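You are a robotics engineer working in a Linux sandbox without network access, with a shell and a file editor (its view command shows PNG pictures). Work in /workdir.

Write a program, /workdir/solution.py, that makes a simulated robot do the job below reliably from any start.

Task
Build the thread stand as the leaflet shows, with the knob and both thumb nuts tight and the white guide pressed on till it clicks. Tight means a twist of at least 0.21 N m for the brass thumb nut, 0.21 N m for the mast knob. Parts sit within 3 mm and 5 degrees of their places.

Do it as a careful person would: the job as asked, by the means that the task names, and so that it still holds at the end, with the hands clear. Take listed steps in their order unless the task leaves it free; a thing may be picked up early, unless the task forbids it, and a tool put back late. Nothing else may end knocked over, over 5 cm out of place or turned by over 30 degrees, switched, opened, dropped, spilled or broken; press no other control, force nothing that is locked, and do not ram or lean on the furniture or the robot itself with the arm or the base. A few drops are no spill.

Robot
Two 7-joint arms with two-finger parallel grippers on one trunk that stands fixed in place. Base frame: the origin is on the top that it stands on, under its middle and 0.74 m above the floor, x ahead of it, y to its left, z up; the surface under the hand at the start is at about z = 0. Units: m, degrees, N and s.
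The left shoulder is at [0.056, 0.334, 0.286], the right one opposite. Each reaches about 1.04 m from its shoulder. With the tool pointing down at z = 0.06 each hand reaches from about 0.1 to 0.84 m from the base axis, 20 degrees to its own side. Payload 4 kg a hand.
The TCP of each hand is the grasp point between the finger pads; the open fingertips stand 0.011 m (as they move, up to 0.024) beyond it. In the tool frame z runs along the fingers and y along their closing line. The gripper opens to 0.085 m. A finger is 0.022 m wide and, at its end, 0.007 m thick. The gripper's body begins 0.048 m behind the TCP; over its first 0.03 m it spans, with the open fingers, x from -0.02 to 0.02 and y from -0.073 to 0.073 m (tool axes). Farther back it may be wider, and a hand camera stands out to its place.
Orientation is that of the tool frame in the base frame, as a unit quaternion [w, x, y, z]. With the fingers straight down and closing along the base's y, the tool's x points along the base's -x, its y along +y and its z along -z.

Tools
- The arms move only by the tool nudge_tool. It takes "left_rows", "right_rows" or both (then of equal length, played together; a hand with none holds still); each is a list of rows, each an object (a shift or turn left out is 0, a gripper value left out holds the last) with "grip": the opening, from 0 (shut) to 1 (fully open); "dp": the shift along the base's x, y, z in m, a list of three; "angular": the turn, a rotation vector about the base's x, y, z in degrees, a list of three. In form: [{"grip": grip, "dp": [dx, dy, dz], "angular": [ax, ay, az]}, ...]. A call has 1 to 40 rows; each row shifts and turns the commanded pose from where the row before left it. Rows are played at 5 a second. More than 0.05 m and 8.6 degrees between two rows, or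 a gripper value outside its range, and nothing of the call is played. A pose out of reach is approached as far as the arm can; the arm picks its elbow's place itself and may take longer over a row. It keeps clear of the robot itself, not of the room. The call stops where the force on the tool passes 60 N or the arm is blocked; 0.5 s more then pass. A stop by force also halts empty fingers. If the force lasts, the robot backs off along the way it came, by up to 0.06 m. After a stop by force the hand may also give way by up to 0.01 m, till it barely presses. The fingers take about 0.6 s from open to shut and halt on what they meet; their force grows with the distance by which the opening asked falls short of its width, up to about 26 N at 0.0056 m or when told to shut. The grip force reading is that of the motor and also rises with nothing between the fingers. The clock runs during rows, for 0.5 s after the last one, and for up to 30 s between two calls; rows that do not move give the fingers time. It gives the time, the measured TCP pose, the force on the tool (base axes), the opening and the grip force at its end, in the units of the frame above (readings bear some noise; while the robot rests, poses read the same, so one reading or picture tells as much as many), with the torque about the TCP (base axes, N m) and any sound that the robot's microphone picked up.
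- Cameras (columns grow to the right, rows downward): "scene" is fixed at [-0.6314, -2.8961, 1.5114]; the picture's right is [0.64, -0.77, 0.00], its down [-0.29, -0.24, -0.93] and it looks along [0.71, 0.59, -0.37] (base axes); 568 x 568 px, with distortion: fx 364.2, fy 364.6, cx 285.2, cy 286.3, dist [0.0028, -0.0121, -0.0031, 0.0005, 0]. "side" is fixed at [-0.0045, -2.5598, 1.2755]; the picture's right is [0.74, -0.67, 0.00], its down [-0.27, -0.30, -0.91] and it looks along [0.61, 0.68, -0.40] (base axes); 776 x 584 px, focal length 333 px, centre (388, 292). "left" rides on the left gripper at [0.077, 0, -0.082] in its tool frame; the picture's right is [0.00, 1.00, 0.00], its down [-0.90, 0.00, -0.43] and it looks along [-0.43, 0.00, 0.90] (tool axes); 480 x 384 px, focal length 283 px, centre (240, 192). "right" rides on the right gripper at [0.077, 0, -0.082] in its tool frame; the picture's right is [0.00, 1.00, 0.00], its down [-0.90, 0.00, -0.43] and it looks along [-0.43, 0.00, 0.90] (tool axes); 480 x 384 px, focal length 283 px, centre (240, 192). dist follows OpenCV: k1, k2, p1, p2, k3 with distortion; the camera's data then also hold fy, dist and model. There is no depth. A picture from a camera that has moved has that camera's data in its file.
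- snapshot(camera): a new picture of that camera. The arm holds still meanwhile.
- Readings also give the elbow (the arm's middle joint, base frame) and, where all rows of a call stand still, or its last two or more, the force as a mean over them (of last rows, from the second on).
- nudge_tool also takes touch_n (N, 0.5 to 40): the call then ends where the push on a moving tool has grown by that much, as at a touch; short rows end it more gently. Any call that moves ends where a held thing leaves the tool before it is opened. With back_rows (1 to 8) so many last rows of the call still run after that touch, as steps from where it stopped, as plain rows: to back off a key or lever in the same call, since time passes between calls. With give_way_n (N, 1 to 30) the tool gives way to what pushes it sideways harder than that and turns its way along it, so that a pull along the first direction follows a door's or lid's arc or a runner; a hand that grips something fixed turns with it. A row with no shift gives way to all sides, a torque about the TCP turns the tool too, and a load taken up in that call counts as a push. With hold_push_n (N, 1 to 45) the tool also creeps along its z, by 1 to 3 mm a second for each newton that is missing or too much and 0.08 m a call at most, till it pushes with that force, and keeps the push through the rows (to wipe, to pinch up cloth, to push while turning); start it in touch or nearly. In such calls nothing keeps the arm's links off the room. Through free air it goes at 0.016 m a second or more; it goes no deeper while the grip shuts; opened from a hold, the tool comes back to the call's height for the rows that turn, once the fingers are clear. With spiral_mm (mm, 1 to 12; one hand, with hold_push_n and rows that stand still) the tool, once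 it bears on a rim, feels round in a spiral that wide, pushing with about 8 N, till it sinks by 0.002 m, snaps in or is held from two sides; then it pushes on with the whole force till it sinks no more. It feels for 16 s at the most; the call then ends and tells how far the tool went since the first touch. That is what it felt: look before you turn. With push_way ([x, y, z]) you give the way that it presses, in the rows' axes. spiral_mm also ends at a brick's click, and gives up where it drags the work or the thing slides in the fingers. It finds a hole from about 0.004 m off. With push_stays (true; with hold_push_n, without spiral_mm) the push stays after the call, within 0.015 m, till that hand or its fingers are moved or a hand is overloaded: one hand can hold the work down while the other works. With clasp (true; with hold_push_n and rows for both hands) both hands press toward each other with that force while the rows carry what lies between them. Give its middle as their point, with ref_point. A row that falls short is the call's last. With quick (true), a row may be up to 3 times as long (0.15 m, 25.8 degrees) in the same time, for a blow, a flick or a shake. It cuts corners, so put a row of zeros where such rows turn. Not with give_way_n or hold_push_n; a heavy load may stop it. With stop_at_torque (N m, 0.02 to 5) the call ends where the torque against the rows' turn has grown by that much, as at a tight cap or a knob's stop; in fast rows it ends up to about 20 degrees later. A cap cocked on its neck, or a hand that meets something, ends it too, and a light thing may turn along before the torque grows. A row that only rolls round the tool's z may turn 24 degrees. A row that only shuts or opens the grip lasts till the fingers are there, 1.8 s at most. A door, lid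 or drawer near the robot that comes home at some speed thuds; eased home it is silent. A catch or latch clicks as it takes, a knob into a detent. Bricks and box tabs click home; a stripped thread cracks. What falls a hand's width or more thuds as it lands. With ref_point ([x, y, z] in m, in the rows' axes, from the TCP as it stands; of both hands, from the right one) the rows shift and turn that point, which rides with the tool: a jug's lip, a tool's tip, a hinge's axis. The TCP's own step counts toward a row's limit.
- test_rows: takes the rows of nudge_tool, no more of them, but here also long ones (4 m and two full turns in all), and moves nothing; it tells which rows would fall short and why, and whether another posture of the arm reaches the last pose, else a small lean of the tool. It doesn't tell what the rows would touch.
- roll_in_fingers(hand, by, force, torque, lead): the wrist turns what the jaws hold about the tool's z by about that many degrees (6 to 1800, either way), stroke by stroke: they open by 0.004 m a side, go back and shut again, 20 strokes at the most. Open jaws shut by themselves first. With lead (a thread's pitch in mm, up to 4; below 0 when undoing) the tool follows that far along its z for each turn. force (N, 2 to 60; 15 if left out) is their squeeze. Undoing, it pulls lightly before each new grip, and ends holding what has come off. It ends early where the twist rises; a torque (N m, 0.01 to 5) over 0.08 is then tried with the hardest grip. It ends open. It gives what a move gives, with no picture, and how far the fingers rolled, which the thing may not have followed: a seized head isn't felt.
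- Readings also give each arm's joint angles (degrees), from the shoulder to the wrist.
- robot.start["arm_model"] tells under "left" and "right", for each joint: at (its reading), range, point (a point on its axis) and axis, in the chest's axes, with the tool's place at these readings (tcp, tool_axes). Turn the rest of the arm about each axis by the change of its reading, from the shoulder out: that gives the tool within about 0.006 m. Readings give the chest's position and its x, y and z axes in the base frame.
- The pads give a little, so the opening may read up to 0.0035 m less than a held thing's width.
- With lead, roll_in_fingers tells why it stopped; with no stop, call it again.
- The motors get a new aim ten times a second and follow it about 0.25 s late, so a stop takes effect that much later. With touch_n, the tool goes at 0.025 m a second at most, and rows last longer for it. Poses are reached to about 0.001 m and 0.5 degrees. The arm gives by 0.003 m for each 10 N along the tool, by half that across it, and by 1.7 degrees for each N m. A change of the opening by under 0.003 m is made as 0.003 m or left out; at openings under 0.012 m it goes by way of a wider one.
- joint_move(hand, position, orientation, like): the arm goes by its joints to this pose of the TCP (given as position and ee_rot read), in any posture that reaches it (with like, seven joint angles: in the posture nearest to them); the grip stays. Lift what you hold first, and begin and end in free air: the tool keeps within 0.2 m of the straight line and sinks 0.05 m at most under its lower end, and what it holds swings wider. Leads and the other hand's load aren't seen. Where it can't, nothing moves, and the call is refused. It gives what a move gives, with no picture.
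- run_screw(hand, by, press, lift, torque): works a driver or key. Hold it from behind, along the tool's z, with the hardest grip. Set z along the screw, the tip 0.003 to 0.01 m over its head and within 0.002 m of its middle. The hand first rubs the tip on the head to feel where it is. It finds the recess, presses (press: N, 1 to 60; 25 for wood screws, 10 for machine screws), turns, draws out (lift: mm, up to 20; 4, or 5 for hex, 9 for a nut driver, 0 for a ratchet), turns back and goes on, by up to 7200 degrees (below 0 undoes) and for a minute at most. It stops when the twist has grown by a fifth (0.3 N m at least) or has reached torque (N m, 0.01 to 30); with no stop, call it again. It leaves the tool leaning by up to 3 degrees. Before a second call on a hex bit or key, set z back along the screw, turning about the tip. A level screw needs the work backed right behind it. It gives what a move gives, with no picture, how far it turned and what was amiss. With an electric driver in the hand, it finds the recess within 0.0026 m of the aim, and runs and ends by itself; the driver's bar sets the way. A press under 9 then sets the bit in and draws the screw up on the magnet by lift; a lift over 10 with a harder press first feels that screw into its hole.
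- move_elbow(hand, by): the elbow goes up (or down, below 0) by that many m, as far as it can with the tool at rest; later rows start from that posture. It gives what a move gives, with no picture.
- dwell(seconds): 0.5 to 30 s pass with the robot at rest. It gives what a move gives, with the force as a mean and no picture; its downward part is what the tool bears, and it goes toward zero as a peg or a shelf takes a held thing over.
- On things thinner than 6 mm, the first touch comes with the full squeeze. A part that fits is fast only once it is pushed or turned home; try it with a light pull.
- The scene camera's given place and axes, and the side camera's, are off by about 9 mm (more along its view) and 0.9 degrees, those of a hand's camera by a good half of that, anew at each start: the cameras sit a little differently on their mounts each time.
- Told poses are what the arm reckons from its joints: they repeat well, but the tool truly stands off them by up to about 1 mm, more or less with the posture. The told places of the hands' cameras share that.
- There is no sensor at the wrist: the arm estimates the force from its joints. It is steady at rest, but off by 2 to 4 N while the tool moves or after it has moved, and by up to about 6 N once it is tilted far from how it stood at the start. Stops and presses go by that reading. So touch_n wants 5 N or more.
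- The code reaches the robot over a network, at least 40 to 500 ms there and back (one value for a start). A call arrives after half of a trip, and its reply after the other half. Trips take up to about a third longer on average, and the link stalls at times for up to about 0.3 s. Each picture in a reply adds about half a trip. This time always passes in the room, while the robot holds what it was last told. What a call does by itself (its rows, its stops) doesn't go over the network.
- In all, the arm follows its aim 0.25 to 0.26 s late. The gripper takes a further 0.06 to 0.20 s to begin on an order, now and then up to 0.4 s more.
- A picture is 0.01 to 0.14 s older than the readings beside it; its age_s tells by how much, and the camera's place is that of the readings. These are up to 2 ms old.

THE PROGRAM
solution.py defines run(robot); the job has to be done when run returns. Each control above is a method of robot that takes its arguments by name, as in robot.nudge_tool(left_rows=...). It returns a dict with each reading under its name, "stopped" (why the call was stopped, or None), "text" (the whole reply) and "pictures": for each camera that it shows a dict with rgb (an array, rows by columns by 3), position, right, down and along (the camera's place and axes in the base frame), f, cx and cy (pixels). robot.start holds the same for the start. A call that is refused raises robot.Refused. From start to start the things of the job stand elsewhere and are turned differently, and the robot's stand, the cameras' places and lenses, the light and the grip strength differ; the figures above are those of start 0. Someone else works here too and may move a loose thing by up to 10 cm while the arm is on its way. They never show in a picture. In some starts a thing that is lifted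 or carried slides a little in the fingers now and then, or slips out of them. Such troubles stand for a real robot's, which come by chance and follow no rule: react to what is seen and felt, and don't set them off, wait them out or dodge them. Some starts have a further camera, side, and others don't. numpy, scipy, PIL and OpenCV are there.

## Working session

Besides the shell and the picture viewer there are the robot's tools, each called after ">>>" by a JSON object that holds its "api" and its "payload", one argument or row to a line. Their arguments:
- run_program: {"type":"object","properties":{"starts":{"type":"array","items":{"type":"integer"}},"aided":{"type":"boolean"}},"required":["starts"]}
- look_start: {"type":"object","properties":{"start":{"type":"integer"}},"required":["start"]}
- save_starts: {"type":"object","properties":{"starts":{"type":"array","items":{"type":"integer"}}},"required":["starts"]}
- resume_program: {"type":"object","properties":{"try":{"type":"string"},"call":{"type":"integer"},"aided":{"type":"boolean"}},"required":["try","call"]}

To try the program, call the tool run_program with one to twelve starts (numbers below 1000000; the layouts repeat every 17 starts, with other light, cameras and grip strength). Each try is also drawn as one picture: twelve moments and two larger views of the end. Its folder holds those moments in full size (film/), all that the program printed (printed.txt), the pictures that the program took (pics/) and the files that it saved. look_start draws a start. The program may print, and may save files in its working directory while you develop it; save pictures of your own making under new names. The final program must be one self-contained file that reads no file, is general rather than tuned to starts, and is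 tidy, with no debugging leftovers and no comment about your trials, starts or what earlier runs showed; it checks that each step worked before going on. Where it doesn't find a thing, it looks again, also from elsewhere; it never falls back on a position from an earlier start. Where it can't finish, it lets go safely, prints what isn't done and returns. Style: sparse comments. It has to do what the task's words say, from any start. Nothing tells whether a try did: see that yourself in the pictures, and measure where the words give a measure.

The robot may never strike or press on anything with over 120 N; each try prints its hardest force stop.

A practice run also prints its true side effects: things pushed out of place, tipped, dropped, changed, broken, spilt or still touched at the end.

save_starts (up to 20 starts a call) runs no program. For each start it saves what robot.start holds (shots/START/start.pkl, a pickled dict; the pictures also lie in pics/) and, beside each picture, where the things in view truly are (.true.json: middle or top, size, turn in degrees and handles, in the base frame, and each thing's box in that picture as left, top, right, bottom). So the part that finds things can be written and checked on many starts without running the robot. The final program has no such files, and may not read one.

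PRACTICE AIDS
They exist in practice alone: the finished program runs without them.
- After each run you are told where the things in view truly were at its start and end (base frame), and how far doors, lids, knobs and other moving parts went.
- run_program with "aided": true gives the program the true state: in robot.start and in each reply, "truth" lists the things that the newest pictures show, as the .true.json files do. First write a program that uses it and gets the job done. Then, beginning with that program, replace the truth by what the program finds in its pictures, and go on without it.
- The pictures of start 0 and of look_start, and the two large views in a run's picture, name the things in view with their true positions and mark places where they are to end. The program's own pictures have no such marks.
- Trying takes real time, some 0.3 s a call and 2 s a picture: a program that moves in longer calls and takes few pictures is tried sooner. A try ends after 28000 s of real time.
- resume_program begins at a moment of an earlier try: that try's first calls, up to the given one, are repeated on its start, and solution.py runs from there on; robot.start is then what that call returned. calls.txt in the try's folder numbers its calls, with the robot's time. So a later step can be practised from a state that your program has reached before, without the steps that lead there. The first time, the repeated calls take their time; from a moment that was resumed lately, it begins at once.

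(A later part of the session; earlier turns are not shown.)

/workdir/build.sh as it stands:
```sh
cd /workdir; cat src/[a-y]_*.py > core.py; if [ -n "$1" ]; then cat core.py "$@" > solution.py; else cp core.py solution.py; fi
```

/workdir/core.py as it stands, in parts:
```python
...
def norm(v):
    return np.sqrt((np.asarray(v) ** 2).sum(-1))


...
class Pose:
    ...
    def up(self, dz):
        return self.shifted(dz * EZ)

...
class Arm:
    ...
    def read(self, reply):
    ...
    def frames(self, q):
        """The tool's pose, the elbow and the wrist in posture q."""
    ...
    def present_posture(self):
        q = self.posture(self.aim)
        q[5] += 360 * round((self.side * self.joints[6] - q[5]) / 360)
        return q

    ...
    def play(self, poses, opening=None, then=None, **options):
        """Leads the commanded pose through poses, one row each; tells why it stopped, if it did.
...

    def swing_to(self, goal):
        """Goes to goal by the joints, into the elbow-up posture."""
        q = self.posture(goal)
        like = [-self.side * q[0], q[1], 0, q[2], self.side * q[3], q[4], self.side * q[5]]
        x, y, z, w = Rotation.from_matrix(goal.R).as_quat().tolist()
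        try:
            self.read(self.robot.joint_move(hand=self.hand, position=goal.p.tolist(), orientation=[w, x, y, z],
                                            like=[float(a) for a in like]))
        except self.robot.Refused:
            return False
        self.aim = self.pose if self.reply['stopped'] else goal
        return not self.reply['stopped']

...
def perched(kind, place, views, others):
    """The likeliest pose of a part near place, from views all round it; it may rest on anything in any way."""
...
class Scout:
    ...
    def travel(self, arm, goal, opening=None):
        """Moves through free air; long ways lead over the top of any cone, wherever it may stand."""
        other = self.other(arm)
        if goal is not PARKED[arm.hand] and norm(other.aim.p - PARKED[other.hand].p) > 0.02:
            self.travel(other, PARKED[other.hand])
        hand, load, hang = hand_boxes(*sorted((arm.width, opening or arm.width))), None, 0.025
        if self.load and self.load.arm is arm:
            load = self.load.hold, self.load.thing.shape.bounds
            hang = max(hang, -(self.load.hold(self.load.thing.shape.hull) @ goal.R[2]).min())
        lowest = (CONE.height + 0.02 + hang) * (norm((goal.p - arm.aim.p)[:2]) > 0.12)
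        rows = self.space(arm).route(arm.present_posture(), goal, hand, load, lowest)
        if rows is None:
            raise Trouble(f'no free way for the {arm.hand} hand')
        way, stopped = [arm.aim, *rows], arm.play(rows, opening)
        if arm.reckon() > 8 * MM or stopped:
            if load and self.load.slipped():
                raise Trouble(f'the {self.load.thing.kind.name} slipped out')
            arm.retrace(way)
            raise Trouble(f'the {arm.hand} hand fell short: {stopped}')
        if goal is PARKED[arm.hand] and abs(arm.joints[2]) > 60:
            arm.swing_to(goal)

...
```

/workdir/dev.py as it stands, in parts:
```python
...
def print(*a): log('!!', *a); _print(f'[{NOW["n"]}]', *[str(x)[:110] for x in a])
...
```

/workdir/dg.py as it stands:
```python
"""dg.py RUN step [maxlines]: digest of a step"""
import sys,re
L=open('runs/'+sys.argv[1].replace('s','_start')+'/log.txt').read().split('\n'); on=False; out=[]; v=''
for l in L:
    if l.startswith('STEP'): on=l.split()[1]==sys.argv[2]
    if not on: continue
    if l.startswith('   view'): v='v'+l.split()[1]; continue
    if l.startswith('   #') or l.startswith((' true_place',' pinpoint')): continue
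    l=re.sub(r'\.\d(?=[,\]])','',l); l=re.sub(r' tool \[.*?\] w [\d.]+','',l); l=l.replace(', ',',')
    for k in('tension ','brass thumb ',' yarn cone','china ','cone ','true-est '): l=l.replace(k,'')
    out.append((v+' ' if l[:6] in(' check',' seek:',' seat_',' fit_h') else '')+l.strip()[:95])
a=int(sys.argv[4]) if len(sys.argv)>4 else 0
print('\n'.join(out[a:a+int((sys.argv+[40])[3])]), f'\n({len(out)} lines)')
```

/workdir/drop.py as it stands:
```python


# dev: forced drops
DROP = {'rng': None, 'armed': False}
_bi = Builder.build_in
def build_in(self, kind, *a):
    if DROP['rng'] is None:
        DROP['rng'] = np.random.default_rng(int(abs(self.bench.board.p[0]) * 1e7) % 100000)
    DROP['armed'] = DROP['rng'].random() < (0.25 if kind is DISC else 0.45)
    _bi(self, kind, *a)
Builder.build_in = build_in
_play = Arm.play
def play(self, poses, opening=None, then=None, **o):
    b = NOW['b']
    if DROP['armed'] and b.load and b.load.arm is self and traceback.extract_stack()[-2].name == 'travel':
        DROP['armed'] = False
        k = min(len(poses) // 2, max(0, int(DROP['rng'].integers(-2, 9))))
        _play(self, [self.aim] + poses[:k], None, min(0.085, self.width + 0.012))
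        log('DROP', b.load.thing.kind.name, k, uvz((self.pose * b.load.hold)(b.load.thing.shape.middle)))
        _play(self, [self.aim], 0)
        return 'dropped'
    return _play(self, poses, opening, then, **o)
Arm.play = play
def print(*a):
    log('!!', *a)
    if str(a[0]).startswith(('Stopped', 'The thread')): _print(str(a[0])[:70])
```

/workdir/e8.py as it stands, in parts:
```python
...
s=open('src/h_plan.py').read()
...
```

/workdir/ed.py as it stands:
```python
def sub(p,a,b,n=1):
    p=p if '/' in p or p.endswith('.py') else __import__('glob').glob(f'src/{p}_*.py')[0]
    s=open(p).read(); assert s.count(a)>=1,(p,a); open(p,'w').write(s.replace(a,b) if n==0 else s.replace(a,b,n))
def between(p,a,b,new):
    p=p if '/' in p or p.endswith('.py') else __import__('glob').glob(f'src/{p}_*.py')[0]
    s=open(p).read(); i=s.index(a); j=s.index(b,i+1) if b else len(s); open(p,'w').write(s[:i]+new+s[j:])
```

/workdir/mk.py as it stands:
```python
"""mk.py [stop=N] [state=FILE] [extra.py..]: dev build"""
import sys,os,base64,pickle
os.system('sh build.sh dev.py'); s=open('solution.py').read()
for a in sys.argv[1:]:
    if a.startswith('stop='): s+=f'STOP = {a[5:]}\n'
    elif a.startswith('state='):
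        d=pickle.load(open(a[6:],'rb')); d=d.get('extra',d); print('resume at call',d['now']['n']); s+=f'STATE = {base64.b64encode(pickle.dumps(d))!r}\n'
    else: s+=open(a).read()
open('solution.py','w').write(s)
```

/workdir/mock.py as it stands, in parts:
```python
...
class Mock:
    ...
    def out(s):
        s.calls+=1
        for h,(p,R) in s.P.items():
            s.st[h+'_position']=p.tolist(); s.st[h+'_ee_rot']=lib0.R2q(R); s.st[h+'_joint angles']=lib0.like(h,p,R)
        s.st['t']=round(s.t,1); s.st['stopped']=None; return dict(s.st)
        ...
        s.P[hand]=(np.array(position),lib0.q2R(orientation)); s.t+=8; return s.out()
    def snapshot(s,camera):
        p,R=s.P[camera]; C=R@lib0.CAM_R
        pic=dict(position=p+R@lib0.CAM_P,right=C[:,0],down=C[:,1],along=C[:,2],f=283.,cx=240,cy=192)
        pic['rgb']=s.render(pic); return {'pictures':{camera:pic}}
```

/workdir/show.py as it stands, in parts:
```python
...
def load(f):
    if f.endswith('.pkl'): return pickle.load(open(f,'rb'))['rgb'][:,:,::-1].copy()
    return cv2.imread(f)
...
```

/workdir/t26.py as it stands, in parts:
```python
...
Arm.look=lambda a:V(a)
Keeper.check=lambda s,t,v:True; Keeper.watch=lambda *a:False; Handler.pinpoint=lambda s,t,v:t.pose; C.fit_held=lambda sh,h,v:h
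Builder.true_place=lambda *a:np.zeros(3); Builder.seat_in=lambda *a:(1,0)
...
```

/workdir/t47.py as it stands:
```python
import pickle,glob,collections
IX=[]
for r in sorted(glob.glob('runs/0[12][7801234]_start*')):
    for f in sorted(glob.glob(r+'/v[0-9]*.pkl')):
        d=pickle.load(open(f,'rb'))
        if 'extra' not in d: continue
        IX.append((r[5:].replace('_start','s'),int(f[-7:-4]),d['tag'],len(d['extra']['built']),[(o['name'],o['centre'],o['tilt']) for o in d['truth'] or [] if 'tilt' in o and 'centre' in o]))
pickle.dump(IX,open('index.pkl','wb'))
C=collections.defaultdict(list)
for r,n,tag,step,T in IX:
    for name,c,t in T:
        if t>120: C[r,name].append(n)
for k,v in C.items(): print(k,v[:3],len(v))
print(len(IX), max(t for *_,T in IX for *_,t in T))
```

```bash
cd /workdir && export OMP_NUM_THREADS=1 && cat > e5.py <<'E'
from ed import *
sub('e','''    def swing_to(self, goal):''','''    def raise_elbow(self):
        """The elbow sags as the wrist rolls; routes count on its being up."""
        if norm(self.reply[self.hand + '_elbow'] - self.frames(self.present_posture())[1]) > 0.18:
            with contextlib.suppress(self.robot.Refused):
                self.read(self.robot.move_elbow(hand=self.hand, by=0.3))

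    def swing_to(self, goal):''')
sub('i','''        way, stopped = [arm.aim, *rows], arm.play(rows, opening)
''','''        arm.raise_elbow()
        way, stopped = [arm.aim, *rows], arm.play(rows, opening)
''')
sub('mock.py','    def snapshot(','    def move_elbow(s,hand,by): s.calls-=1; return s.out()\n    def snapshot(')
E
python3 e5.py; sh build.sh; (timeout 560 python3 t26.py 0 1 2 9 > o1.txt 2>&1 &) ; timeout 560 python3 t26.py 13 16 5 3 2>&1 | cut -c1-400; sleep 20; cut -c1-400 o1.txt
```

```text
s 13Traceback (most recent call last):
  File "/workdir/t26.py", line 46, in <module>
    try: B.build(); B.clear_off()
         ~~~~~~~^^
  File "/workdir/core.py", line 1987, in build
    self.build_in(*step)
    ~~~~~~~~~~~~~^^^^^^^
  File "/workdir/core.py", line 1977, in build_in
    thing, grasp, view = self.put_on(kind, Goal(kind.shape, self.bench.base.pose * place, BOARD_TOP + entry * MM))
                         ~~~~~~~~~~~^^^^^^^^^^^^^^^^^^^^^^^^^^^^^^^^^^^^^^^^^^^^^^^^^^^^^^^^^^^^^^^^^^^^^^^^^^^^^^
  File "/workdir/core.py", line 1960, in put_on
    step = self.fetch(thing, goal)
  File "/workdir/core.py", line 1589, in fetch
    arm = self.inspect(thing)
  File "/workdir/core.py", line 1566, in inspect
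    sure = self.make_out(thing, place) or sure
           ~~~~~~~~~~~~~^^^^^^^^^^^^^^
  File "/workdir/core.py", line 1477, in make_out
    if not any(angle(a.camera.p - place, b.camera.p - place) > 20 for a in views for b in views):
           ~~~^^^^^^^^^^^^^^^^^^^^^^^^^^^^^^^^^^^^^^^^^^^^^^^^^^^^^^^^^^^^^^^^^^^^^^^^^^^^^^^^^^
  File "/workdir/core.py", line 1477, in <genexpr>
    if not any(angle(a.camera.p - place, b.camera.p - place) > 20 for a in views for b in views):
                     ^^^^^^^^
AttributeError: 'V' object has no attribute 'camera'
Traceback (most recent call last):
  File "/workdir/t26.py", line 39, in <module>
    S,b=setup(s); m=M(s); m.want=m.k=0; B=Builder(m); B.bench=b
        ~~~~~^^^
  File "/workdir/t20.py", line 5, in setup
    arms,V=views(RUNS[s],15); b=bench(s,arms,V)
                 ~~~~^^^
KeyError: 0
```

```bash
cd /workdir && export OMP_NUM_THREADS=1 && sed -i 's/^Keeper.check=lambda s,t,v:True;/Keeper.make_out=lambda *a:False; Keeper.check=lambda s,t,v:True;/' t26.py && (nohup python3 t26.py 1 2 9 13 16 5 3 6 8 10 11 12 15 > o1.txt 2>&1 &) ; sleep 5; python3 mk.py stop=8 state=runs/024_start59/v060.pkl
```

```text
resume at call 194
```

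>>> {"api": "resume_program", "payload": {
  "try": "024_start59",
  "call": 194,
  "aided": true
}}

```text
start 59: the program ran to its end; ended at 681 s after 79 calls; force stops 0; side effects: none; picture: runs/026_start59/film.png
truly, at the start (base frame, m): cork pad middle [0.404, -0.183, 0.014], turned 111.0 degrees; tension disc middle [0.387, -0.04, 0.021], turned 45.0 degrees; tension disc middle [0.343, -0.084, 0.021], turned 45.0 degrees; purple yarn cone middle [0.129, -0.209, 0.056], turned -39.0 degrees; tension spring middle [0.302, -0.125, 0.028], turned 45.0 degrees; cork pad middle [0.599, 0.282, 0.014], turned 42.0 degrees; tension disc middle [0.606, 0.179, 0.021], turned 45.0 degrees; cone holder middle [0.564, 0.376, 0.032], turned -60.0 degrees; tension disc middle [0.65, 0.223, 0.021], turned 45.0 degrees; tension spring middle [0.691, 0.264, 0.028], turned 45.0 degrees; green mast middle [0.308, -0.23, 0.075], turned 45.0 degrees; orange yarn cone middle [0.634, 0.455, 0.061], turned -70.0 degrees; silver mast middle [0.795, 0.258, 0.079], turned 45.0 degrees; guide arm middle [0.56, 0.006, 0.022], turned 45.0 degrees; china guide middle [0.458, -0.074, 0.018], turned 171.0 degrees; mast knob middle [0.518, 0.241, 0.021], turned 85.0 degrees
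truly, at the end (base frame, m): cork pad middle [0.404, -0.183, 0.014], turned 111.0 degrees; tension disc middle [0.464, 0.008, 0.035], turned 43.0 degrees; tension disc middle [0.464, 0.008, 0.04], turned 62.0 degrees; purple yarn cone middle [0.129, -0.209, 0.056], turned -39.0 degrees; tension spring middle [0.464, 0.007, 0.051], turned -2.0 degrees; tension disc middle [0.558, 0.102, 0.035], turned 45.0 degrees; tension disc middle [0.557, 0.102, 0.04], turned 27.0 degrees; tension spring middle [0.558, 0.101, 0.051], turned 34.0 degrees; green mast middle [0.308, -0.23, 0.075], turned 45.0 degrees; orange yarn cone middle [0.634, 0.456, 0.061], turned -69.0 degrees; guide arm middle [0.56, 0.006, 0.022], turned 45.0 degrees; china guide middle [0.511, 0.055, 0.045], turned -114.0 degrees; brass thumb nut middle [0.464, 0.008, 0.067], turned -38.0 degrees; thread stand base middle [0.474, 0.092, 0.054], turned 45.0 degrees; thread stand board middle [0.488, 0.078, 0.015], turned 45.0 degrees; thread stand leaflet middle [0.235, 0.207, 0.133], turned 49.0 degrees
truly, parts that move: brown carton back bottom flap turns from 90 (shut) to 0 (open) degrees: 0 at the start, 0 to 0 on the way, 0 at the end; brown carton left bottom flap turns from 90 (shut) to 0 (open) degrees: 0 at the start, 0 to 0 on the way, 0 at the end
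```

```bash
cd /workdir && sed -i "s/' check',' seek:'/' check',' make_',' seek:'/" dg.py && python3 dg.py 026s59 7 40; cut -c1-330 o1.txt
```

```text
STEP 7 nut after call 194 t428.3 cpu 1
v61 seek: nut [81,-233,-2] t180 s1.02
v62 check: True nut [81,-233,-2] t179 s1.23 | [-1,-0,0] t180
plan: none (4s)
plan: none (4s)
plan: right cost 136 tilt 120 to [-155,-104,13] (5s)
v64 fit_held: [-0,-0,-0] [0,-0,-0] e0.71 [0,0,-0] tilt 91
lower: left 0.1 of 0,off [0,-0]
v65 check: False nut [-161,-95,13] t91 s0.62 | [5,-0,0] t90
v66 check: False nut [-158,-99,13] t89 s0.66 | [0,0,0] t90
v67 check: True nut [-158,-99,13] t90 s0.68 | [0,0,0] t90
plan: left cost 92 tilt 45 to [-160,-100,0] (3s)
v69 fit_held: [-0,-0,-0] [0,3,-0] e0.76
lower: left 0.7 of 0,off [-0,-0]
v70 check: True nut [-159,-101,7] t0 s0.83 | [-1,-1,-0] t0
v71 check: True nut [-161,-99,7] t1 s0.75 | [0,-0,0] t0
plan: right cost 20 tilt 0 to [-66,-52,50]
v73 fit_held: [-0,0,-0] [-0,-0,0] e0.88 [-0,-0,0] tilt 1
lower: left 7.0 of 7,off [0,-0]
tighten: False turned 2218 range -130 130
tighten: True turned 2388 range -130 130
v74 seat_in: 0.42 -1.3 
(22 lines)
s 1 na guide:l58t90>[-152 -128] na guide:r114t60>[-160 -120] humb nut:r43t15>[-160 -100] cork pad:l63t0 cork pad:l100t45>[-180 -200] e holder:l116t60 | robot 802s calls 319 cpu 57s
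s 2 na guide:r112t60 humb nut:l49t15>[-160 -100] ver mast:l98t60>[-111 -120] e holder:l65t30 ver mast:r87t60 | robot 791s calls 303 cpu 62s
s 9 na guide:r84t90>[ -32 -208] na guide:r116t60>[ -40 -200] ver mast:l81t60>[  29 -200] humb nut:l64t30>[-160 -180] cork pad:l77t15 cork pad:l67t0 ver mast:r85t45 | robot 856s calls 325 cpu 60s
s 13 na guide:r111t60>[-160 -120] humb nut:l49t15>[-160 -100] arn cone:r94t60>[-120 -200] D7(1s) | robot 779s calls 309 cpu 45s
s 16 na guide:r78t90>[ -32 -208] na guide:r116t60>[ -40 -200] ver mast:l100t60>[-111 -100] humb nut:l65t30>[ -40 -200] e holder:l57t90>[ -81 -219] D3(0s) D5(0s) e holder:r83t60>[-100 -200] arn cone:l52t105>[-104 -200] D3(0s) arn cone:r59t60>[-120 -200] ver mast:l88t45 | robot 932s calls 362 cpu 83s
s 5 na guide:r72t90>[   8 -208] na guide:r116t60>[   0 -200] humb nut:r41t15>[-160 -100] ver mast:l81t60>[-111 -120] cork pad:l64t30 ver mast:l87t60 D4(0s) D5(0s) | robot 832s calls 322 cpu 68s
s 3 na guide:r93t30 | robot 710s calls 280 cpu 37s
s 6 na guide:r110t60>[ -40 -200] cork pad:l71t15 D3(0s) D3(0s) e holder:l71t45>[-160 -120] | robot 761s calls 300 cpu 45s
s 8 na guide:r93t60>[ -40 -200] D3(0s) | robot 742s calls 291 cpu 42s
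s 10 na guide:r107t60 humb nut:l68t30>[-160 -100] cork pad:l79t15 | robot 728s calls 289 cpu 40s
s 11 na guide:r112t60 cork pad:l66t15 D5(0s) D4(0s) | robot 721s calls 280 cpu 37s
s 12 na guide:r120t60 D6(0s) cork pad:l88t15 e holder:l60t90>[ -81 -219] D3(0s) D5(0s) e holder:r77t60>[-160 -120] ver mast:l81t60>[-111 -120] ver mast:l87t60 | robot 814s calls 309 cpu 63s
s 15 na guide:l59t90>[172  60] na guide:l118t60>[-140 -120] humb nut:r62t30>[160  60] humb nut:l89t45>[160  60] D3(0s) | robot 795s calls 316 cpu 56s
```

```bash
cd /workdir
python3 mk.py drop.py
```

```text
(no output)
```

>>> {"api": "run_program", "payload": {
  "starts": [64,65,66,67,68,69,70,71,72,73,74,75],
  "aided": true
}}

```text
start 64: the program ran to its end; ended at 1651 s after 641 calls; force stops 0; side effects: none; picture: runs/027_start64/film.png
truly, at the start (base frame, m): cone holder middle [0.173, -0.009, 0.036], turned -155.0 degrees; cork pad middle [0.358, -0.095, 0.014], turned -167.0 degrees; purple yarn cone middle [0.054, -0.12, 0.023], turned -61.0 degrees; cork pad middle [0.666, 0.529, 0.013], turned 49.0 degrees; tension disc middle [0.606, 0.25, 0.021], turned 45.0 degrees; cone holder middle [0.73, 0.17, 0.032], turned -120.0 degrees; tension disc middle [0.65, 0.293, 0.021], turned 45.0 degrees; tension spring middle [0.691, 0.334, 0.028], turned 45.0 degrees; green mast middle [0.308, -0.159, 0.075], turned 45.0 degrees; orange yarn cone middle [0.737, 0.443, 0.065], turned -179.0 degrees; silver mast middle [0.795, 0.329, 0.079], turned 45.0 degrees; guide arm middle [0.56, 0.076, 0.022], turned 45.0 degrees; mast knob middle [0.555, 0.315, 0.021], turned 45.0 degrees; brass thumb nut middle [0.781, 0.286, 0.016], turned -111.0 degrees; thread stand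 leaflet middle [0.266, 0.295, 0.133], turned 44.0 degrees; thread stand base middle [0.474, 0.163, 0.054], turned 45.0 degrees
truly, at the end (base frame, m): cone holder middle [0.405, 0.139, 0.06], turned 142.0 degrees; cork pad middle [0.404, 0.14, 0.028], turned 175.0 degrees; tension disc middle [0.464, 0.08, 0.04], turned 83.0 degrees; purple yarn cone middle [0.405, 0.14, 0.089], turned -79.0 degrees; cork pad middle [0.497, 0.232, 0.028], turned 35.0 degrees; cone holder middle [0.498, 0.233, 0.06], turned -154.0 degrees; tension disc middle [0.557, 0.173, 0.04], turned 39.0 degrees; green mast middle [0.451, 0.186, 0.092], turned 45.0 degrees; orange yarn cone middle [0.497, 0.232, 0.089], turned -155.0 degrees; silver mast middle [0.45, 0.186, 0.206], turned 45.0 degrees; guide arm middle [0.45, 0.185, 0.262], turned 44.0 degrees; china guide middle [0.51, 0.126, 0.045], turned -30.0 degrees; mast knob middle [0.45, 0.186, 0.279], turned -133.0 degrees; brass thumb nut middle [0.464, 0.08, 0.067], turned 148.0 degrees; brass thumb nut middle [0.557, 0.173, 0.067], turned 61.0 degrees; thread stand leaflet middle [0.266, 0.295, 0.133], turned 44.0 degrees
truly, parts that move: brown carton back bottom flap turns from 90 (shut) to 0 (open) degrees: 0 at the start, 0 to 0 on the way, 0 at the end; brown carton left bottom flap turns from 90 (shut) to 0 (open) degrees: 0 at the start, 0 to 0 on the way, 0 at the end
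The thread stand is built.

start 65: the program ran to its end; ended at 1377 s after 581 calls; force stops 0; side effects: none; picture: runs/027_start65/film.png
truly, at the start (base frame, m): cone holder middle [0.181, -0.148, 0.027], turned -25.0 degrees; cork pad middle [0.382, -0.144, 0.014], turned -88.0 degrees; purple yarn cone middle [0.189, -0.005, 0.065], turned -158.0 degrees; cork pad middle [0.655, 0.031, 0.005], turned -109.0 degrees; tension disc middle [0.606, 0.25, 0.021], turned 45.0 degrees; cone holder middle [0.61, 0.33, 0.036], turned -169.0 degrees; tension disc middle [0.65, 0.293, 0.021], turned 45.0 degrees; tension spring middle [0.691, 0.334, 0.028], turned 45.0 degrees; green mast middle [0.308, -0.159, 0.075], turned 45.0 degrees; orange yarn cone middle [0.88, 0.319, 0.061], turned 137.0 degrees; silver mast middle [0.795, 0.329, 0.079], turned 45.0 degrees; guide arm middle [0.56, 0.076, 0.022], turned 45.0 degrees; china guide middle [0.362, 0.191, 0.018], turned -77.0 degrees; mast knob middle [0.52, 0.323, 0.021], turned 130.0 degrees; brass thumb nut middle [0.733, 0.45, 0.016], turned 97.0 degrees; thread stand leaflet middle [0.329, 0.356, 0.133], turned 45.0 degrees
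truly, at the end (base frame, m): cone holder middle [0.497, 0.232, 0.06], turned 42.0 degrees; cork pad middle [0.497, 0.232, 0.028], turned -61.0 degrees; tension disc middle [0.464, 0.079, 0.04], turned 15.0 degrees; purple yarn cone middle [0.405, 0.138, 0.089], turned -128.0 degrees; cork pad middle [0.405, 0.139, 0.028], turned -118.0 degrees; tension disc middle [0.557, 0.173, 0.04], turned 42.0 degrees; green mast middle [0.451, 0.186, 0.092], turned 45.0 degrees; orange yarn cone middle [0.497, 0.232, 0.089], turned -153.0 degrees; silver mast middle [0.451, 0.186, 0.206], turned 45.0 degrees; guide arm middle [0.451, 0.186, 0.262], turned 45.0 degrees; china guide middle [0.51, 0.126, 0.045], turned -165.0 degrees; mast knob middle [0.451, 0.186, 0.279], turned -172.0 degrees; brass thumb nut middle [0.464, 0.08, 0.067], turned 127.0 degrees; brass thumb nut middle [0.557, 0.173, 0.067], turned -82.0 degrees; thread stand leaflet middle [0.329, 0.356, 0.133], turned 45.0 degrees
truly, parts that move: brown carton back bottom flap turns from 90 (shut) to 0 (open) degrees: 0 at the start, 0 to 0 on the way, 0 at the end; brown carton left bottom flap turns from 90 (shut) to 0 (open) degrees: 0 at the start, 0 to 0 on the way, 0 at the end
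The thread stand is built.

start 66: the program ran to its end; ended at 2630 s after 1119 calls; force stops 0; side effects: none; picture: runs/027_start66/film.png
truly, at the start (base frame, m): cone holder middle [0.262, -0.078, 0.036], turned 48.0 degrees; cork pad middle [0.39, -0.162, 0.014], turned -116.0 degrees; tension disc middle [0.387, -0.04, 0.021], turned 45.0 degrees; tension disc middle [0.343, -0.084, 0.021], turned 45.0 degrees; cork pad middle [0.557, -0.132, 0.005], turned -110.0 degrees; tension disc middle [0.606, 0.179, 0.021], turned 45.0 degrees; cone holder middle [0.607, 0.332, 0.036], turned -115.0 degrees; tension disc middle [0.65, 0.223, 0.021], turned 45.0 degrees; tension spring middle [0.691, 0.264, 0.028], turned 45.0 degrees; green mast middle [0.308, -0.23, 0.075], turned 45.0 degrees; orange yarn cone middle [0.809, 0.103, 0.056], turned -38.0 degrees; silver mast middle [0.795, 0.258, 0.079], turned 45.0 degrees; guide arm middle [0.56, 0.006, 0.022], turned 45.0 degrees; china guide middle [0.333, 0.039, 0.018], turned 39.0 degrees; mast knob middle [0.676, 0.124, 0.021], turned 87.0 degrees; brass thumb nut middle [0.815, 0.33, 0.011], turned 139.0 degrees
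truly, at the end (base frame, m): cone holder middle [0.393, 0.08, 0.06], turned 34.0 degrees; cork pad middle [0.392, 0.08, 0.028], turned -83.0 degrees; purple yarn cone middle [0.392, 0.081, 0.089], turned 35.0 degrees; cork pad middle [0.489, 0.17, 0.028], turned -51.0 degrees; cone holder middle [0.489, 0.17, 0.06], turned -105.0 degrees; green mast middle [0.282, -0.212, 0.075], turned 43.0 degrees; orange yarn cone middle [0.809, 0.103, 0.056], turned -38.0 degrees; silver mast middle [0.79, 0.256, 0.079], turned 43.0 degrees; guide arm middle [0.545, 0.012, 0.022], turned 43.0 degrees
Stopped: the purple yarn cone could not be fitted. Not done:

start 67: the program ran to its end; ended at 1642 s after 670 calls; force stops 0; side effects: none; picture: runs/027_start67/film.png
truly, at the start (base frame, m): cone holder middle [0.152, -0.173, 0.015], turned 129.0 degrees; cork pad middle [0.423, -0.11, 0.014], turned 109.0 degrees; tension disc middle [0.387, 0.03, 0.021], turned 45.0 degrees; tension disc middle [0.343, -0.013, 0.021], turned 45.0 degrees; purple yarn cone middle [0.214, -0.278, 0.024], turned 128.0 degrees; cork pad middle [0.54, -0.079, 0.005], turned -30.0 degrees; tension disc middle [0.606, 0.25, 0.021], turned 45.0 degrees; cone holder middle [0.572, 0.397, 0.036], turned -52.0 degrees; tension disc middle [0.65, 0.293, 0.021], turned 45.0 degrees; tension spring middle [0.691, 0.334, 0.028], turned 45.0 degrees; green mast middle [0.308, -0.159, 0.075], turned 45.0 degrees; orange yarn cone middle [0.699, 0.408, 0.065], turned -42.0 degrees; silver mast middle [0.795, 0.329, 0.079], turned 45.0 degrees; guide arm middle [0.56, 0.076, 0.022], turned 45.0 degrees; china guide middle [0.429, 0.269, 0.018], turned -141.0 degrees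; mast knob middle [0.531, 0.301, 0.021], turned -103.0 degrees
truly, at the end (base frame, m): cone holder middle [0.497, 0.232, 0.06], turned -166.0 degrees; cork pad middle [0.405, 0.139, 0.028], turned 154.0 degrees; tension disc middle [0.463, 0.079, 0.035], turned 26.0 degrees; tension disc middle [0.463, 0.079, 0.04], turned 17.0 degrees; purple yarn cone middle [0.405, 0.139, 0.089], turned -81.0 degrees; cork pad middle [0.498, 0.233, 0.028], turned -6.0 degrees; tension disc middle [0.557, 0.173, 0.035], turned 45.0 degrees; cone holder middle [0.405, 0.139, 0.06], turned -62.0 degrees; tension disc middle [0.558, 0.173, 0.04], turned 7.0 degrees; green mast middle [0.451, 0.185, 0.092], turned 45.0 degrees; orange yarn cone middle [0.498, 0.231, 0.089], turned -22.0 degrees; silver mast middle [0.45, 0.185, 0.206], turned -135.0 degrees; guide arm middle [0.45, 0.185, 0.262], turned 45.0 degrees; china guide middle [0.51, 0.126, 0.045], turned -7.0 degrees; mast knob middle [0.45, 0.185, 0.279], turned 120.0 degrees; brass thumb nut middle [0.464, 0.079, 0.067], turned -99.0 degrees
The thread stand is built.

start 68: the program ran to its end; ended at 1570 s after 592 calls; force stops 0; side effects: none; picture: runs/027_start68/film.png
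truly, at the start (base frame, m): cone holder middle [0.194, -0.181, 0.027], turned -156.0 degrees; cork pad middle [0.433, -0.107, 0.014], turned 45.0 degrees; tension disc middle [0.422, -0.005, 0.021], turned 45.0 degrees; tension disc middle [0.378, -0.049, 0.021], turned 45.0 degrees; purple yarn cone middle [0.228, -0.095, 0.065], turned -38.0 degrees; tension spring middle [0.337, -0.09, 0.028], turned 45.0 degrees; cork pad middle [0.809, 0.401, 0.013], turned 61.0 degrees; tension disc middle [0.641, 0.214, 0.021], turned 45.0 degrees; cone holder middle [0.725, 0.427, 0.036], turned -26.0 degrees; tension disc middle [0.685, 0.258, 0.021], turned 45.0 degrees; tension spring middle [0.726, 0.299, 0.028], turned 45.0 degrees; green mast middle [0.343, -0.194, 0.075], turned 45.0 degrees; orange yarn cone middle [0.706, 0.033, 0.056], turned -78.0 degrees; silver mast middle [0.831, 0.293, 0.079], turned 45.0 degrees; guide arm middle [0.595, 0.041, 0.022], turned 45.0 degrees; china guide middle [0.358, 0.01, 0.018], turned 122.0 degrees
truly, at the end (base frame, m): cone holder middle [0.44, 0.103, 0.06], turned -113.0 degrees; cork pad middle [0.44, 0.104, 0.028], turned 30.0 degrees; tension disc middle [0.499, 0.044, 0.04], turned 17.0 degrees; purple yarn cone middle [0.441, 0.103, 0.089], turned 12.0 degrees; cork pad middle [0.534, 0.196, 0.028], turned 45.0 degrees; tension disc middle [0.592, 0.137, 0.04], turned 9.0 degrees; green mast middle [0.486, 0.15, 0.092], turned 44.0 degrees; orange yarn cone middle [0.533, 0.197, 0.089], turned -104.0 degrees; silver mast middle [0.486, 0.15, 0.206], turned -45.0 degrees; guide arm middle [0.486, 0.15, 0.262], turned 45.0 degrees; china guide middle [0.546, 0.091, 0.045], turned -29.0 degrees; mast knob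 middle [0.486, 0.15, 0.279], turned 101.0 degrees; brass thumb nut middle [0.499, 0.044, 0.067], turned 87.0 degrees; brass thumb nut middle [0.593, 0.137, 0.067], turned 117.0 degrees
truly, parts that move: brown carton left bottom flap turns from 90 (shut) to 0 (open) degrees: 0 at the start, 0 to 0 on the way, 0 at the end; brown carton back bottom flap turns from 90 (shut) to 0 (open) degrees: 0 at the start, 0 to 0 on the way, 0 at the end
The thread stand is built.

start 69: the program ran to its end; ended at 1983 s after 734 calls; force stops 0; side effects: none; picture: runs/027_start69/film.png
truly, at the start (base frame, m): cone holder middle [0.273, -0.265, 0.027], turned -106.0 degrees; tension disc middle [0.422, -0.005, 0.021], turned 45.0 degrees; tension disc middle [0.378, -0.049, 0.021], turned 45.0 degrees; purple yarn cone middle [0.323, -0.004, 0.065], turned -130.0 degrees; tension spring middle [0.337, -0.09, 0.028], turned 45.0 degrees; cork pad middle [0.893, 0.211, 0.005], turned -53.0 degrees; tension disc middle [0.641, 0.214, 0.021], turned 45.0 degrees; cone holder middle [0.568, 0.452, 0.015], turned -114.0 degrees; tension disc middle [0.685, 0.258, 0.021], turned 45.0 degrees; tension spring middle [0.726, 0.299, 0.028], turned 45.0 degrees; green mast middle [0.343, -0.194, 0.075], turned 45.0 degrees; orange yarn cone middle [0.761, 0.482, 0.056], turned -106.0 degrees; silver mast middle [0.831, 0.293, 0.079], turned 45.0 degrees; guide arm middle [0.595, 0.041, 0.022], turned 45.0 degrees; china guide middle [0.491, 0.259, 0.018], turned 97.0 degrees; mast knob middle [0.697, 0.136, 0.021], turned -137.0 degrees
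truly, at the end (base frame, m): cone holder middle [0.533, 0.196, 0.06], turned 178.0 degrees; cork pad middle [0.44, 0.104, 0.028], turned -114.0 degrees; tension disc middle [0.499, 0.044, 0.04], turned 75.0 degrees; purple yarn cone middle [0.441, 0.105, 0.089], turned -73.0 degrees; tension disc middle [0.593, 0.137, 0.04], turned 40.0 degrees; green mast middle [0.487, 0.15, 0.092], turned 42.0 degrees; orange yarn cone middle [0.534, 0.196, 0.089], turned -85.0 degrees; silver mast middle [0.486, 0.15, 0.206], turned -45.0 degrees; guide arm middle [0.487, 0.15, 0.262], turned 45.0 degrees; china guide middle [0.546, 0.091, 0.045], turned 52.0 degrees; mast knob middle [0.486, 0.15, 0.279], turned 69.0 degrees; brass thumb nut middle [0.499, 0.044, 0.067], turned -131.0 degrees; brass thumb nut middle [0.593, 0.137, 0.067], turned 112.0 degrees; thread stand leaflet middle [0.297, 0.264, 0.133], turned 47.0 degrees
truly, parts that move: brown carton back bottom flap turns from 90 (shut) to 0 (open) degrees: 0 at the start, 0 to 0 on the way, 0 at the end; brown carton left bottom flap turns from 90 (shut) to 0 (open) degrees: 0 at the start, 0 to 0 on the way, 0 at the end
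The thread stand is built.

start 70: the program ran to its end; ended at 2713 s after 1164 calls; force stops 0; side effects: none; picture: runs/027_start70/film.png
truly, at the start (base frame, m): cone holder middle [0.276, 0.035, 0.036], turned 1.0 degrees; cork pad middle [0.407, -0.166, 0.014], turned -41.0 degrees; tension disc middle [0.422, -0.005, 0.021], turned 45.0 degrees; tension disc middle [0.378, -0.049, 0.021], turned 45.0 degrees; purple yarn cone middle [0.211, -0.182, 0.06], turned 168.0 degrees; tension spring middle [0.337, -0.09, 0.028], turned 45.0 degrees; cork pad middle [0.614, 0.363, 0.014], turned -142.0 degrees; tension disc middle [0.641, 0.214, 0.021], turned 45.0 degrees; cone holder middle [0.914, 0.259, 0.027], turned 12.0 degrees; tension disc middle [0.685, 0.258, 0.021], turned 45.0 degrees; tension spring middle [0.726, 0.299, 0.028], turned 45.0 degrees; green mast middle [0.343, -0.194, 0.075], turned 45.0 degrees; orange yarn cone middle [0.715, 0.438, 0.065], turned -43.0 degrees; silver mast middle [0.831, 0.293, 0.079], turned 45.0 degrees; guide arm middle [0.595, 0.041, 0.022], turned 45.0 degrees; china guide middle [0.495, 0.271, 0.018], turned 160.0 degrees
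truly, at the end (base frame, m): cone holder middle [0.276, 0.035, 0.036], turned 1.0 degrees; cork pad middle [0.407, -0.166, 0.014], turned -41.0 degrees; purple yarn cone middle [0.211, -0.182, 0.06], turned 168.0 degrees; tension spring middle [0.337, -0.09, 0.028], turned 45.0 degrees; cone holder middle [0.914, 0.259, 0.027], turned 12.0 degrees; green mast middle [0.343, -0.194, 0.075], turned 45.0 degrees; orange yarn cone middle [0.715, 0.438, 0.065], turned -43.0 degrees; silver mast middle [0.831, 0.293, 0.079], turned 45.0 degrees; guide arm middle [0.595, 0.041, 0.022], turned 45.0 degrees; brass thumb nut middle [0.368, -0.119, 0.016], turned 143.0 degrees; thread stand leaflet middle [0.313, 0.286, 0.133], turned 42.0 degrees
truly, parts that move: brown carton back bottom flap turns from 90 (shut) to 0 (open) degrees: 0 at the start, 0 to 0 on the way, 0 at the end; brown carton left bottom flap turns from 90 (shut) to 0 (open) degrees: 0 at the start, 0 to 0 on the way, 0 at the end
Stopped: the china guide could not be fitted. Not done:

start 71: the program ran to its end; ended at 1373 s after 498 calls; force stops 0; side effects: none; picture: runs/027_start71/film.png
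truly, at the start (base frame, m): cone holder middle [0.131, -0.158, 0.027], turned -18.0 degrees; cork pad middle [0.426, -0.179, 0.014], turned -89.0 degrees; tension disc middle [0.387, -0.04, 0.021], turned 45.0 degrees; tension disc middle [0.343, -0.084, 0.021], turned 45.0 degrees; purple yarn cone middle [0.25, -0.005, 0.065], turned 73.0 degrees; tension spring middle [0.302, -0.125, 0.028], turned 45.0 degrees; cork pad middle [0.709, 0.168, 0.014], turned 45.0 degrees; tension disc middle [0.606, 0.179, 0.021], turned 45.0 degrees; cone holder middle [0.706, 0.381, 0.036], turned -84.0 degrees; tension disc middle [0.65, 0.223, 0.021], turned 45.0 degrees; tension spring middle [0.691, 0.264, 0.028], turned 45.0 degrees; green mast middle [0.308, -0.23, 0.075], turned 45.0 degrees; orange yarn cone middle [0.845, 0.152, 0.056], turned -70.0 degrees; silver mast middle [0.795, 0.258, 0.079], turned 45.0 degrees; guide arm middle [0.56, 0.006, 0.022], turned 45.0 degrees; china guide middle [0.496, -0.076, 0.018], turned -64.0 degrees
truly, at the end (base frame, m): cone holder middle [0.405, 0.067, 0.06], turned 2.0 degrees; cork pad middle [0.406, 0.068, 0.028], turned -38.0 degrees; tension disc middle [0.465, 0.009, 0.04], turned 60.0 degrees; purple yarn cone middle [0.405, 0.067, 0.089], turned 83.0 degrees; cork pad middle [0.498, 0.161, 0.028], turned 15.0 degrees; tension disc middle [0.557, 0.101, 0.04], turned 22.0 degrees; green mast middle [0.452, 0.114, 0.092], turned 133.0 degrees; orange yarn cone middle [0.499, 0.162, 0.089], turned -100.0 degrees; silver mast middle [0.452, 0.114, 0.206], turned 46.0 degrees; guide arm middle [0.452, 0.114, 0.262], turned 46.0 degrees; china guide middle [0.511, 0.055, 0.045], turned 126.0 degrees; mast knob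 middle [0.452, 0.114, 0.279], turned -174.0 degrees; brass thumb nut middle [0.464, 0.008, 0.067], turned 151.0 degrees; brass thumb nut middle [0.558, 0.102, 0.067], turned 56.0 degrees; thread stand leaflet middle [0.295, 0.263, 0.133], turned 44.0 degrees
truly, parts that move: brown carton back bottom flap turns from 90 (shut) to 0 (open) degrees: 0 at the start, 0 to 0 on the way, 0 at the end; brown carton left bottom flap turns from 90 (shut) to 0 (open) degrees: 0 at the start, 0 to 0 on the way, 0 at the end
The thread stand is built.

start 72: the simulator could not run this start; take another

start 73: the simulator could not run this start; take another

start 74: the program ran to its end; ended at 2406 s after 1208 calls; force stops 0; side effects: stand knob on the floor; picture: runs/027_start74/film.png
truly, at the start (base frame, m): cone holder middle [0.158, -0.186, 0.031], turned 143.0 degrees; cork pad middle [0.395, -0.175, 0.014], turned -167.0 degrees; tension disc middle [0.387, -0.04, 0.021], turned 45.0 degrees; tension disc middle [0.343, -0.084, 0.021], turned 45.0 degrees; purple yarn cone middle [0.215, -0.049, 0.065], turned 113.0 degrees; cork pad middle [0.702, 0.008, 0.005], turned -82.0 degrees; tension disc middle [0.606, 0.179, 0.021], turned 45.0 degrees; cone holder middle [0.877, 0.241, 0.031], turned 169.0 degrees; tension disc middle [0.65, 0.223, 0.021], turned 45.0 degrees; tension spring middle [0.691, 0.264, 0.028], turned 45.0 degrees; green mast middle [0.308, -0.23, 0.075], turned 45.0 degrees; orange yarn cone middle [0.626, 0.369, 0.065], turned -174.0 degrees; silver mast middle [0.795, 0.258, 0.079], turned 45.0 degrees; guide arm middle [0.56, 0.006, 0.022], turned 45.0 degrees; china guide middle [0.463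, -0.111, 0.018], turned -177.0 degrees; mast knob middle [0.555, 0.244, 0.021], turned 45.0 degrees
truly, at the end (base frame, m): cone holder middle [0.405, 0.067, 0.06], turned -143.0 degrees; cork pad middle [0.405, 0.068, 0.028], turned 177.0 degrees; purple yarn cone middle [0.406, 0.067, 0.089], turned 142.0 degrees; cork pad middle [0.497, 0.161, 0.028], turned -64.0 degrees; cone holder middle [0.499, 0.161, 0.06], turned -151.0 degrees; green mast middle [0.452, 0.115, 0.092], turned 45.0 degrees; orange yarn cone middle [0.499, 0.161, 0.089], turned -106.0 degrees; silver mast middle [0.452, 0.114, 0.206], turned 45.0 degrees; guide arm middle [0.452, 0.114, 0.262], turned 45.0 degrees; mast knob middle [1.015, -0.661, -0.726], turned -9.0 degrees; thread stand leaflet middle [0.303, 0.276, 0.133], turned 45.0 degrees
truly, parts that move: brown carton back bottom flap turns from 90 (shut) to 0 (open) degrees: 0 at the start, 0 to 0 on the way, 0 at the end; brown carton front bottom flap turns from 90 (shut) to 0 (open) degrees: 0 at the start, 0 to 0 on the way, 0 at the end; brown carton left bottom flap turns from 90 (shut) to 0 (open) degrees: 0 at the start, 0 to 0 on the way, 0 at the end
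Stopped: the mast knob could not be fitted. Not done:

start 75: the simulator could not run this start; take another
```

```bash
cd /workdir; grep -E "^STEP|^!!|^DROP|^END" runs/027_start66/log.txt | sed -e 's/ after call/ #/' -e 's/ cpu.*//' | cut -c1-70 | uniq -c | cut -c6- | head -60; python3 dg.py 027s70 0 30
```

```text
 1 STEP 0 china guide # 37 t70.0
 1 DROP china guide 0 [-136.1, 62.1, 39.0]
 1 !! the china guide slipped out
 1 STEP 1 tension disc # 99 t222.1
 1 STEP 2 tension disc # 112 t241.1
 1 !! the tension disc did not come up
 1 STEP 3 tension disc # 136 t289.3
 1 DROP tension disc 1 [131.3, -38.5, 74.1]
 1 !! the tension disc slipped out
 1 STEP 4 tension disc # 165 t351.3
 1 STEP 5 tension spring # 178 t373.4
 1 STEP 6 tension spring # 194 t418.8
 1 DROP tension spring 0 [274.7, -31.4, 47.7]
 1 !! the tension spring slipped out
 1 STEP 7 brass thumb nut # 229 t496.1
 1 STEP 8 brass thumb nut # 286 t674.2
 1 DROP brass thumb nut 0 [409.1, -73.3, 32.1]
 3 !! the brass thumb nut slipped out
 1 STEP 9 cork pad # 409 t992.2
 1 DROP cork pad 0 [-238.2, -120.1, 35.1]
 1 !! the cork pad slipped out
 1 STEP 10 cork pad # 436 t1046.4
 1 STEP 11 cone holder # 449 t1072.8
 1 STEP 12 cone holder # 462 t1095.1
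 1 DROP cone holder 4 [186.3, 46.9, 151.4]
 1 !! the cone holder slipped out
 1 STEP 13 purple yarn cone # 489 t1135.8
 1 DROP purple yarn cone 2 [-381.1, 22.6, 100.5]
 1 !! the purple yarn cone slipped out
 1 !! the left hand fell short: None
 1 !! the purple yarn cone does not go on
 1 !! the purple yarn cone is not down on its place
 2 !! the purple yarn cone is not to be made out
 1 !! the purple yarn cone does not go on
 2 !! the purple yarn cone is not down on its place
 1 !! the purple yarn cone slipped out
 1 !! Stopped: the purple yarn cone could not be fitted. Not done: purple
 1 END t2629.9 calls 1119 views 384
STEP 0 guide after call 37 t79.1 cpu 12
v16 check: True guide [92,112,8] t88 s0.73 | [0,-0,0] t88
plan: right cost 114 tilt 60 to [0,-52,24] (3s)
!! the guide cannot be put down as it is held
DROP guide 5 [0,1,125]
!! the guide slipped out
v59 seek: guide [484,182,0] t90 s0.51 (22s)
v60 check: False guide LOST
v63 make_out: False at [484,182,0] guide LOST (3s)
v68 seek: guide [474,-125,0] t90 s0.51 (2s)
v69 check: False guide LOST
v72 make_out: False at [474,-125,0] guide LOST (3s)
v81 make_out: False at [482,187,-0] guide LOST (3s)
v84 make_out: False at [476,-101,-0] guide LOST (4s)
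v125 make_out: False at [201,-290,-0] guide LOST (3s)
v128 make_out: False at [177,-292,-0] guide LOST (3s)
!! the guide is not to be found
v136 make_out: False at [482,128,-0] guide LOST (2s)
v139 make_out: False at [479,174,-0] guide LOST (3s)
v184 make_out: False at [468,275,-0] guide LOST (3s)
v187 make_out: False at [166,-289,-0] guide LOST (3s)
!! the guide is not to be found
v196 make_out: False at [479,-61,-0] guide LOST (3s)
v199 make_out: False at [480,170,-0] guide LOST (3s)
v243 make_out: False at [-262,-293,-0] guide LOST (4s)
v243 make_out: False at [471,-200,-0] guide LOST
!! the guide is not to be found
v245 seek: guide [478,-61,-0] t90 s0.53
v246 check: False guide LOST
v249 make_out: False at [478,-61,-0] guide LOST (4s) 
(63 lines)
```

```bash
cd /workdir && grep -B26 -A3 "left hand fell short: None" runs/027_start66/log.txt | grep -v "   view" | sed -e 's/purple yarn //' | cut -c1-170; sed -n '/^STEP 0/,/slipped/p' runs/027_start70/log.txt | cut -c1-150; python3 - <<'E'
import pickle,glob
for f in sorted(glob.glob('/workdir/runs/027_start70/v*.pkl'))[15:60]:
    d=pickle.load(open(f,'rb'))
    O=[(o['centre'],o['tilt']) for o in d['truth'] if 'china' in o['name']]
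    if O: print(f[-8:-4],O,end=' ')
E
```

```text
   #499 t1164.4 l3 [-381.2, 22.7, 123.2] F[1.6, -0.4, 0.4] w60.3 J3,7 44,-58 e0.59  
DROP cone 2 [-381.1, 22.6, 100.5]
   #500 t1165.8 l1 [-381.2, 22.7, 123.0] F[1.6, -0.5, 0.4] w0.0 J3,7 44,-58 e0.59  
!! the cone slipped out
   #501 t1167.4 l1 [-381.2, 22.7, 122.9] F[1.5, -0.7, 0.5] w62.1 J3,7 44,-58 e0.59  
   #502 t1168.6 l3 [-381.0, 22.7, 153.3] F[0.1, 0.8, -0.2] w62.1 J3,7 45,-60 e0.61  
   #503 t1174.0 l23 [335.0, 354.9, 332.0] F[1.8, -0.7, 1.6] w62.1 J3,7 56,22 e0.66  
   #504 t1176.7 r10 [-463.0, 52.2, 227.6] F[-0.1, 1.8, -5.0] w85.2 J3,7 -35,-93 e0.66  
 seek: cone [-485.7, 10.1, 15.4] t95 s0.72 
   #506 t1178.6 r0 [-462.7, 52.3, 227.6] F[2.0, 0.0, -4.1] w85.2 J3,7 -26,-106 e0.67 {'by': 0.3} {'right hand out': 'row 1'}
   #507 t1180.8 r2 [-472.0, 61.8, 155.6] F[2.1, -0.6, -2.5] w85.2 J3,7 -73,-165 e0.70  
 check: True cone [-485.4, 10.2, 15.5] t95 s0.75 | true-est [-1.0, -0.1, -0.5] t96 
 plan: left cost 68 tilt 105 tool [16.6, 0.0, 61.5] w 48.3 to [-144.2, -200.0, 20.2] (6s)
   #509 t1190.9 r11 [-427.3, -295.8, 291.1] F[1.1, 1.1, -2.5] w85.2 J3,7 -110,-56 e0.57  
   #510 t1197.3 r0 [-427.2, -296.1, 290.6] F[1.0, 0.1, -3.0] w85.2 J3,7 -2,1 e0.70  
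   #511 t1203.8 l29 [-471.5, -15.0, 94.9] F[0.2, 0.5, 3.6] w62.1 J3,7 46,-110 e0.50  
 pinpoint: [-0.1, -0.4, -0.2] 0.5deg like 0.75 
   #513 t1207.4 l12 [-489.8, 2.9, 31.2] F[1.5, -0.2, 3.9] w62.1 J3,7 43,-108 e0.47 {'touch_n': 9} 
   #514 t1208.9 l1 [-489.9, 3.0, 31.1] F[1.4, -0.2, 4.2] w47.1 J3,7 43,-108 e0.47  
   #515 t1210.3 l4 [-489.6, 2.3, 61.1] F[2.5, 1.7, -1.3] w47.1 J3,7 45,-110 e0.49  
   #516 t1213.5 l12 [-205.4, -199.4, 71.4] F[-2.6, 1.6, 20.7] w50.4 J3,7 47,-58 e0.50  
   #517 t1214.3 l1 [-214.2, -199.0, 70.6] F[-2.7, 5.6, 29.7] w50.4 J3,7 47,-59 e0.49  
   #518 t1217.2 l13 [-449.9, -50.4, 68.6] F[1.6, 0.3, 2.2] w0.0 J3,7 45,-100 e0.50  {'stopped': 'row 12 : the held thing left the tool; the commanded pose is now th', 'st
!! the left hand fell short: None
   #519 t1218.5 l1 [-449.8, -50.4, 68.4] F[1.8, 0.2, 2.1] w62.1 J3,7 45,-100 e0.50  
   #520 t1219.7 l3 [-440.6, -55.6, 96.8] F[0.1, -0.8, 2.3] w62.1 J3,7 45,-101 e0.51  
   #521 t1226.3 l29 [335.2, 354.8, 331.0] F[2.5, -1.8, 2.7] w62.1 J3,7 55,22 e0.66  
STEP 0 china guide after call 37 t79.1 cpu 12
   #38 t91.7 l5 [69.1, 99.3, 114.4] F[-0.2, 0.5, -1.1] w85.1 J3,7 19,-74 e0.65  
   view 16 #39 look_at
 check: True china guide [92.0, 112.5, 8.9] t88 s0.73 | true-est [0.1, -0.9, 0.1] t88 
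 plan: right cost 114 tilt 60 tool [21.2, 0.0, 15.1] w 17.9 to [0.0, -52.0, 24.0] (3s)
   #40 t99.0 l10 [284.8, 352.8, 331.0] F[0.5, 1.1, 0.0] w85.1 J3,7 17,7 e0.68  
   #41 t104.4 r22 [65.6, 109.6, 68.9] F[0.0, -0.5, -2.7] w32.3 J3,7 6,39 e0.55  
   view 17 #42 take
 pinpoint: [-0.2, -1.1, 0.2] 1.0deg like 0.88 
   #43 t108.2 r12 [87.4, 114.3, 30.3] F[-1.2, -0.9, -1.4] w32.3 J3,7 6,41 e0.52 {'touch_n': 9} 
   #44 t109.7 r1 [87.2, 114.2, 31.0] F[-1.9, -0.6, 0.1] w16.8 J3,7 6,41 e0.52  
   #45 t111.3 r4 [87.2, 114.1, 61.0] F[1.2, 0.7, -2.2] w16.8 J3,7 7,40 e0.53  
!! the china guide cannot be put down as it is held
   #46 t112.7 r3 [87.0, 114.1, 80.2] F[-1.4, 0.3, -3.0] w16.8 J3,7 8,39 e0.55  
   #47 t116.2 r6 [-0.9, 4.3, 147.1] F[1.0, 0.6, -1.1] w28.4 J3,7 28,13 e0.61  {'heard': 'thud'}
DROP china guide 5 [0.1, 1.6, 125.0]
   #48 t117.7 r1 [-0.9, 4.3, 147.0] F[1.3, 0.6, -1.1] w0.0 J3,7 28,13 e0.61  
!! the china guide slipped out
v016 [([0.495, 0.271, 0.018], 88)] v017 [([0.495, 0.271, 0.018], 88)] v018 [([0.542, 0.111, 0.032], 90)] v019 [([0.542, 0.111, 0.032], 90)] v020 [([0.542, 0.111, 0.032], 90)] v021 [([0.542, 0.111, 0.032], 90)] v022 [([0.542, 0.111, 0.032], 90)] v023 [([0.542, 0.111, 0.032], 90)] v024 [([0.542, 0.111, 0.032], 90)] v025 [([0.542, 0.111, 0.032], 90)] v026 [([0.542, 0.111, 0.032], 90)] v027 [([0.542, 0.111, 0.032], 90)] v028 [([0.542, 0.111, 0.032], 90)] v029 [([0.542, 0.111, 0.032], 90)] v030 [([0.542, 0.111, 0.032], 90)] v039 [([0.542, 0.111, 0.032], 90)] v040 [([0.542, 0.111, 0.032], 90)] v041 [([0.542, 0.111, 0.032], 90)] v042 [([0.542, 0.111, 0.032], 90)] v043 [([0.542, 0.111, 0.032], 90)] v044 [([0.542, 0.111, 0.032], 90)] v045 [([0.542, 0.111, 0.032], 90)] v053 [([0.542, 0.111, 0.032], 90)] v054 [([0.542, 0.111, 0.032], 90)] v055 [([0.542, 0.111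, 0.032], 90)] 
```

```bash
cd /workdir && export OMP_NUM_THREADS=1 && python3 rv.py 027_start70 3 0.8 18 60 123
```

```text
(no output)
```

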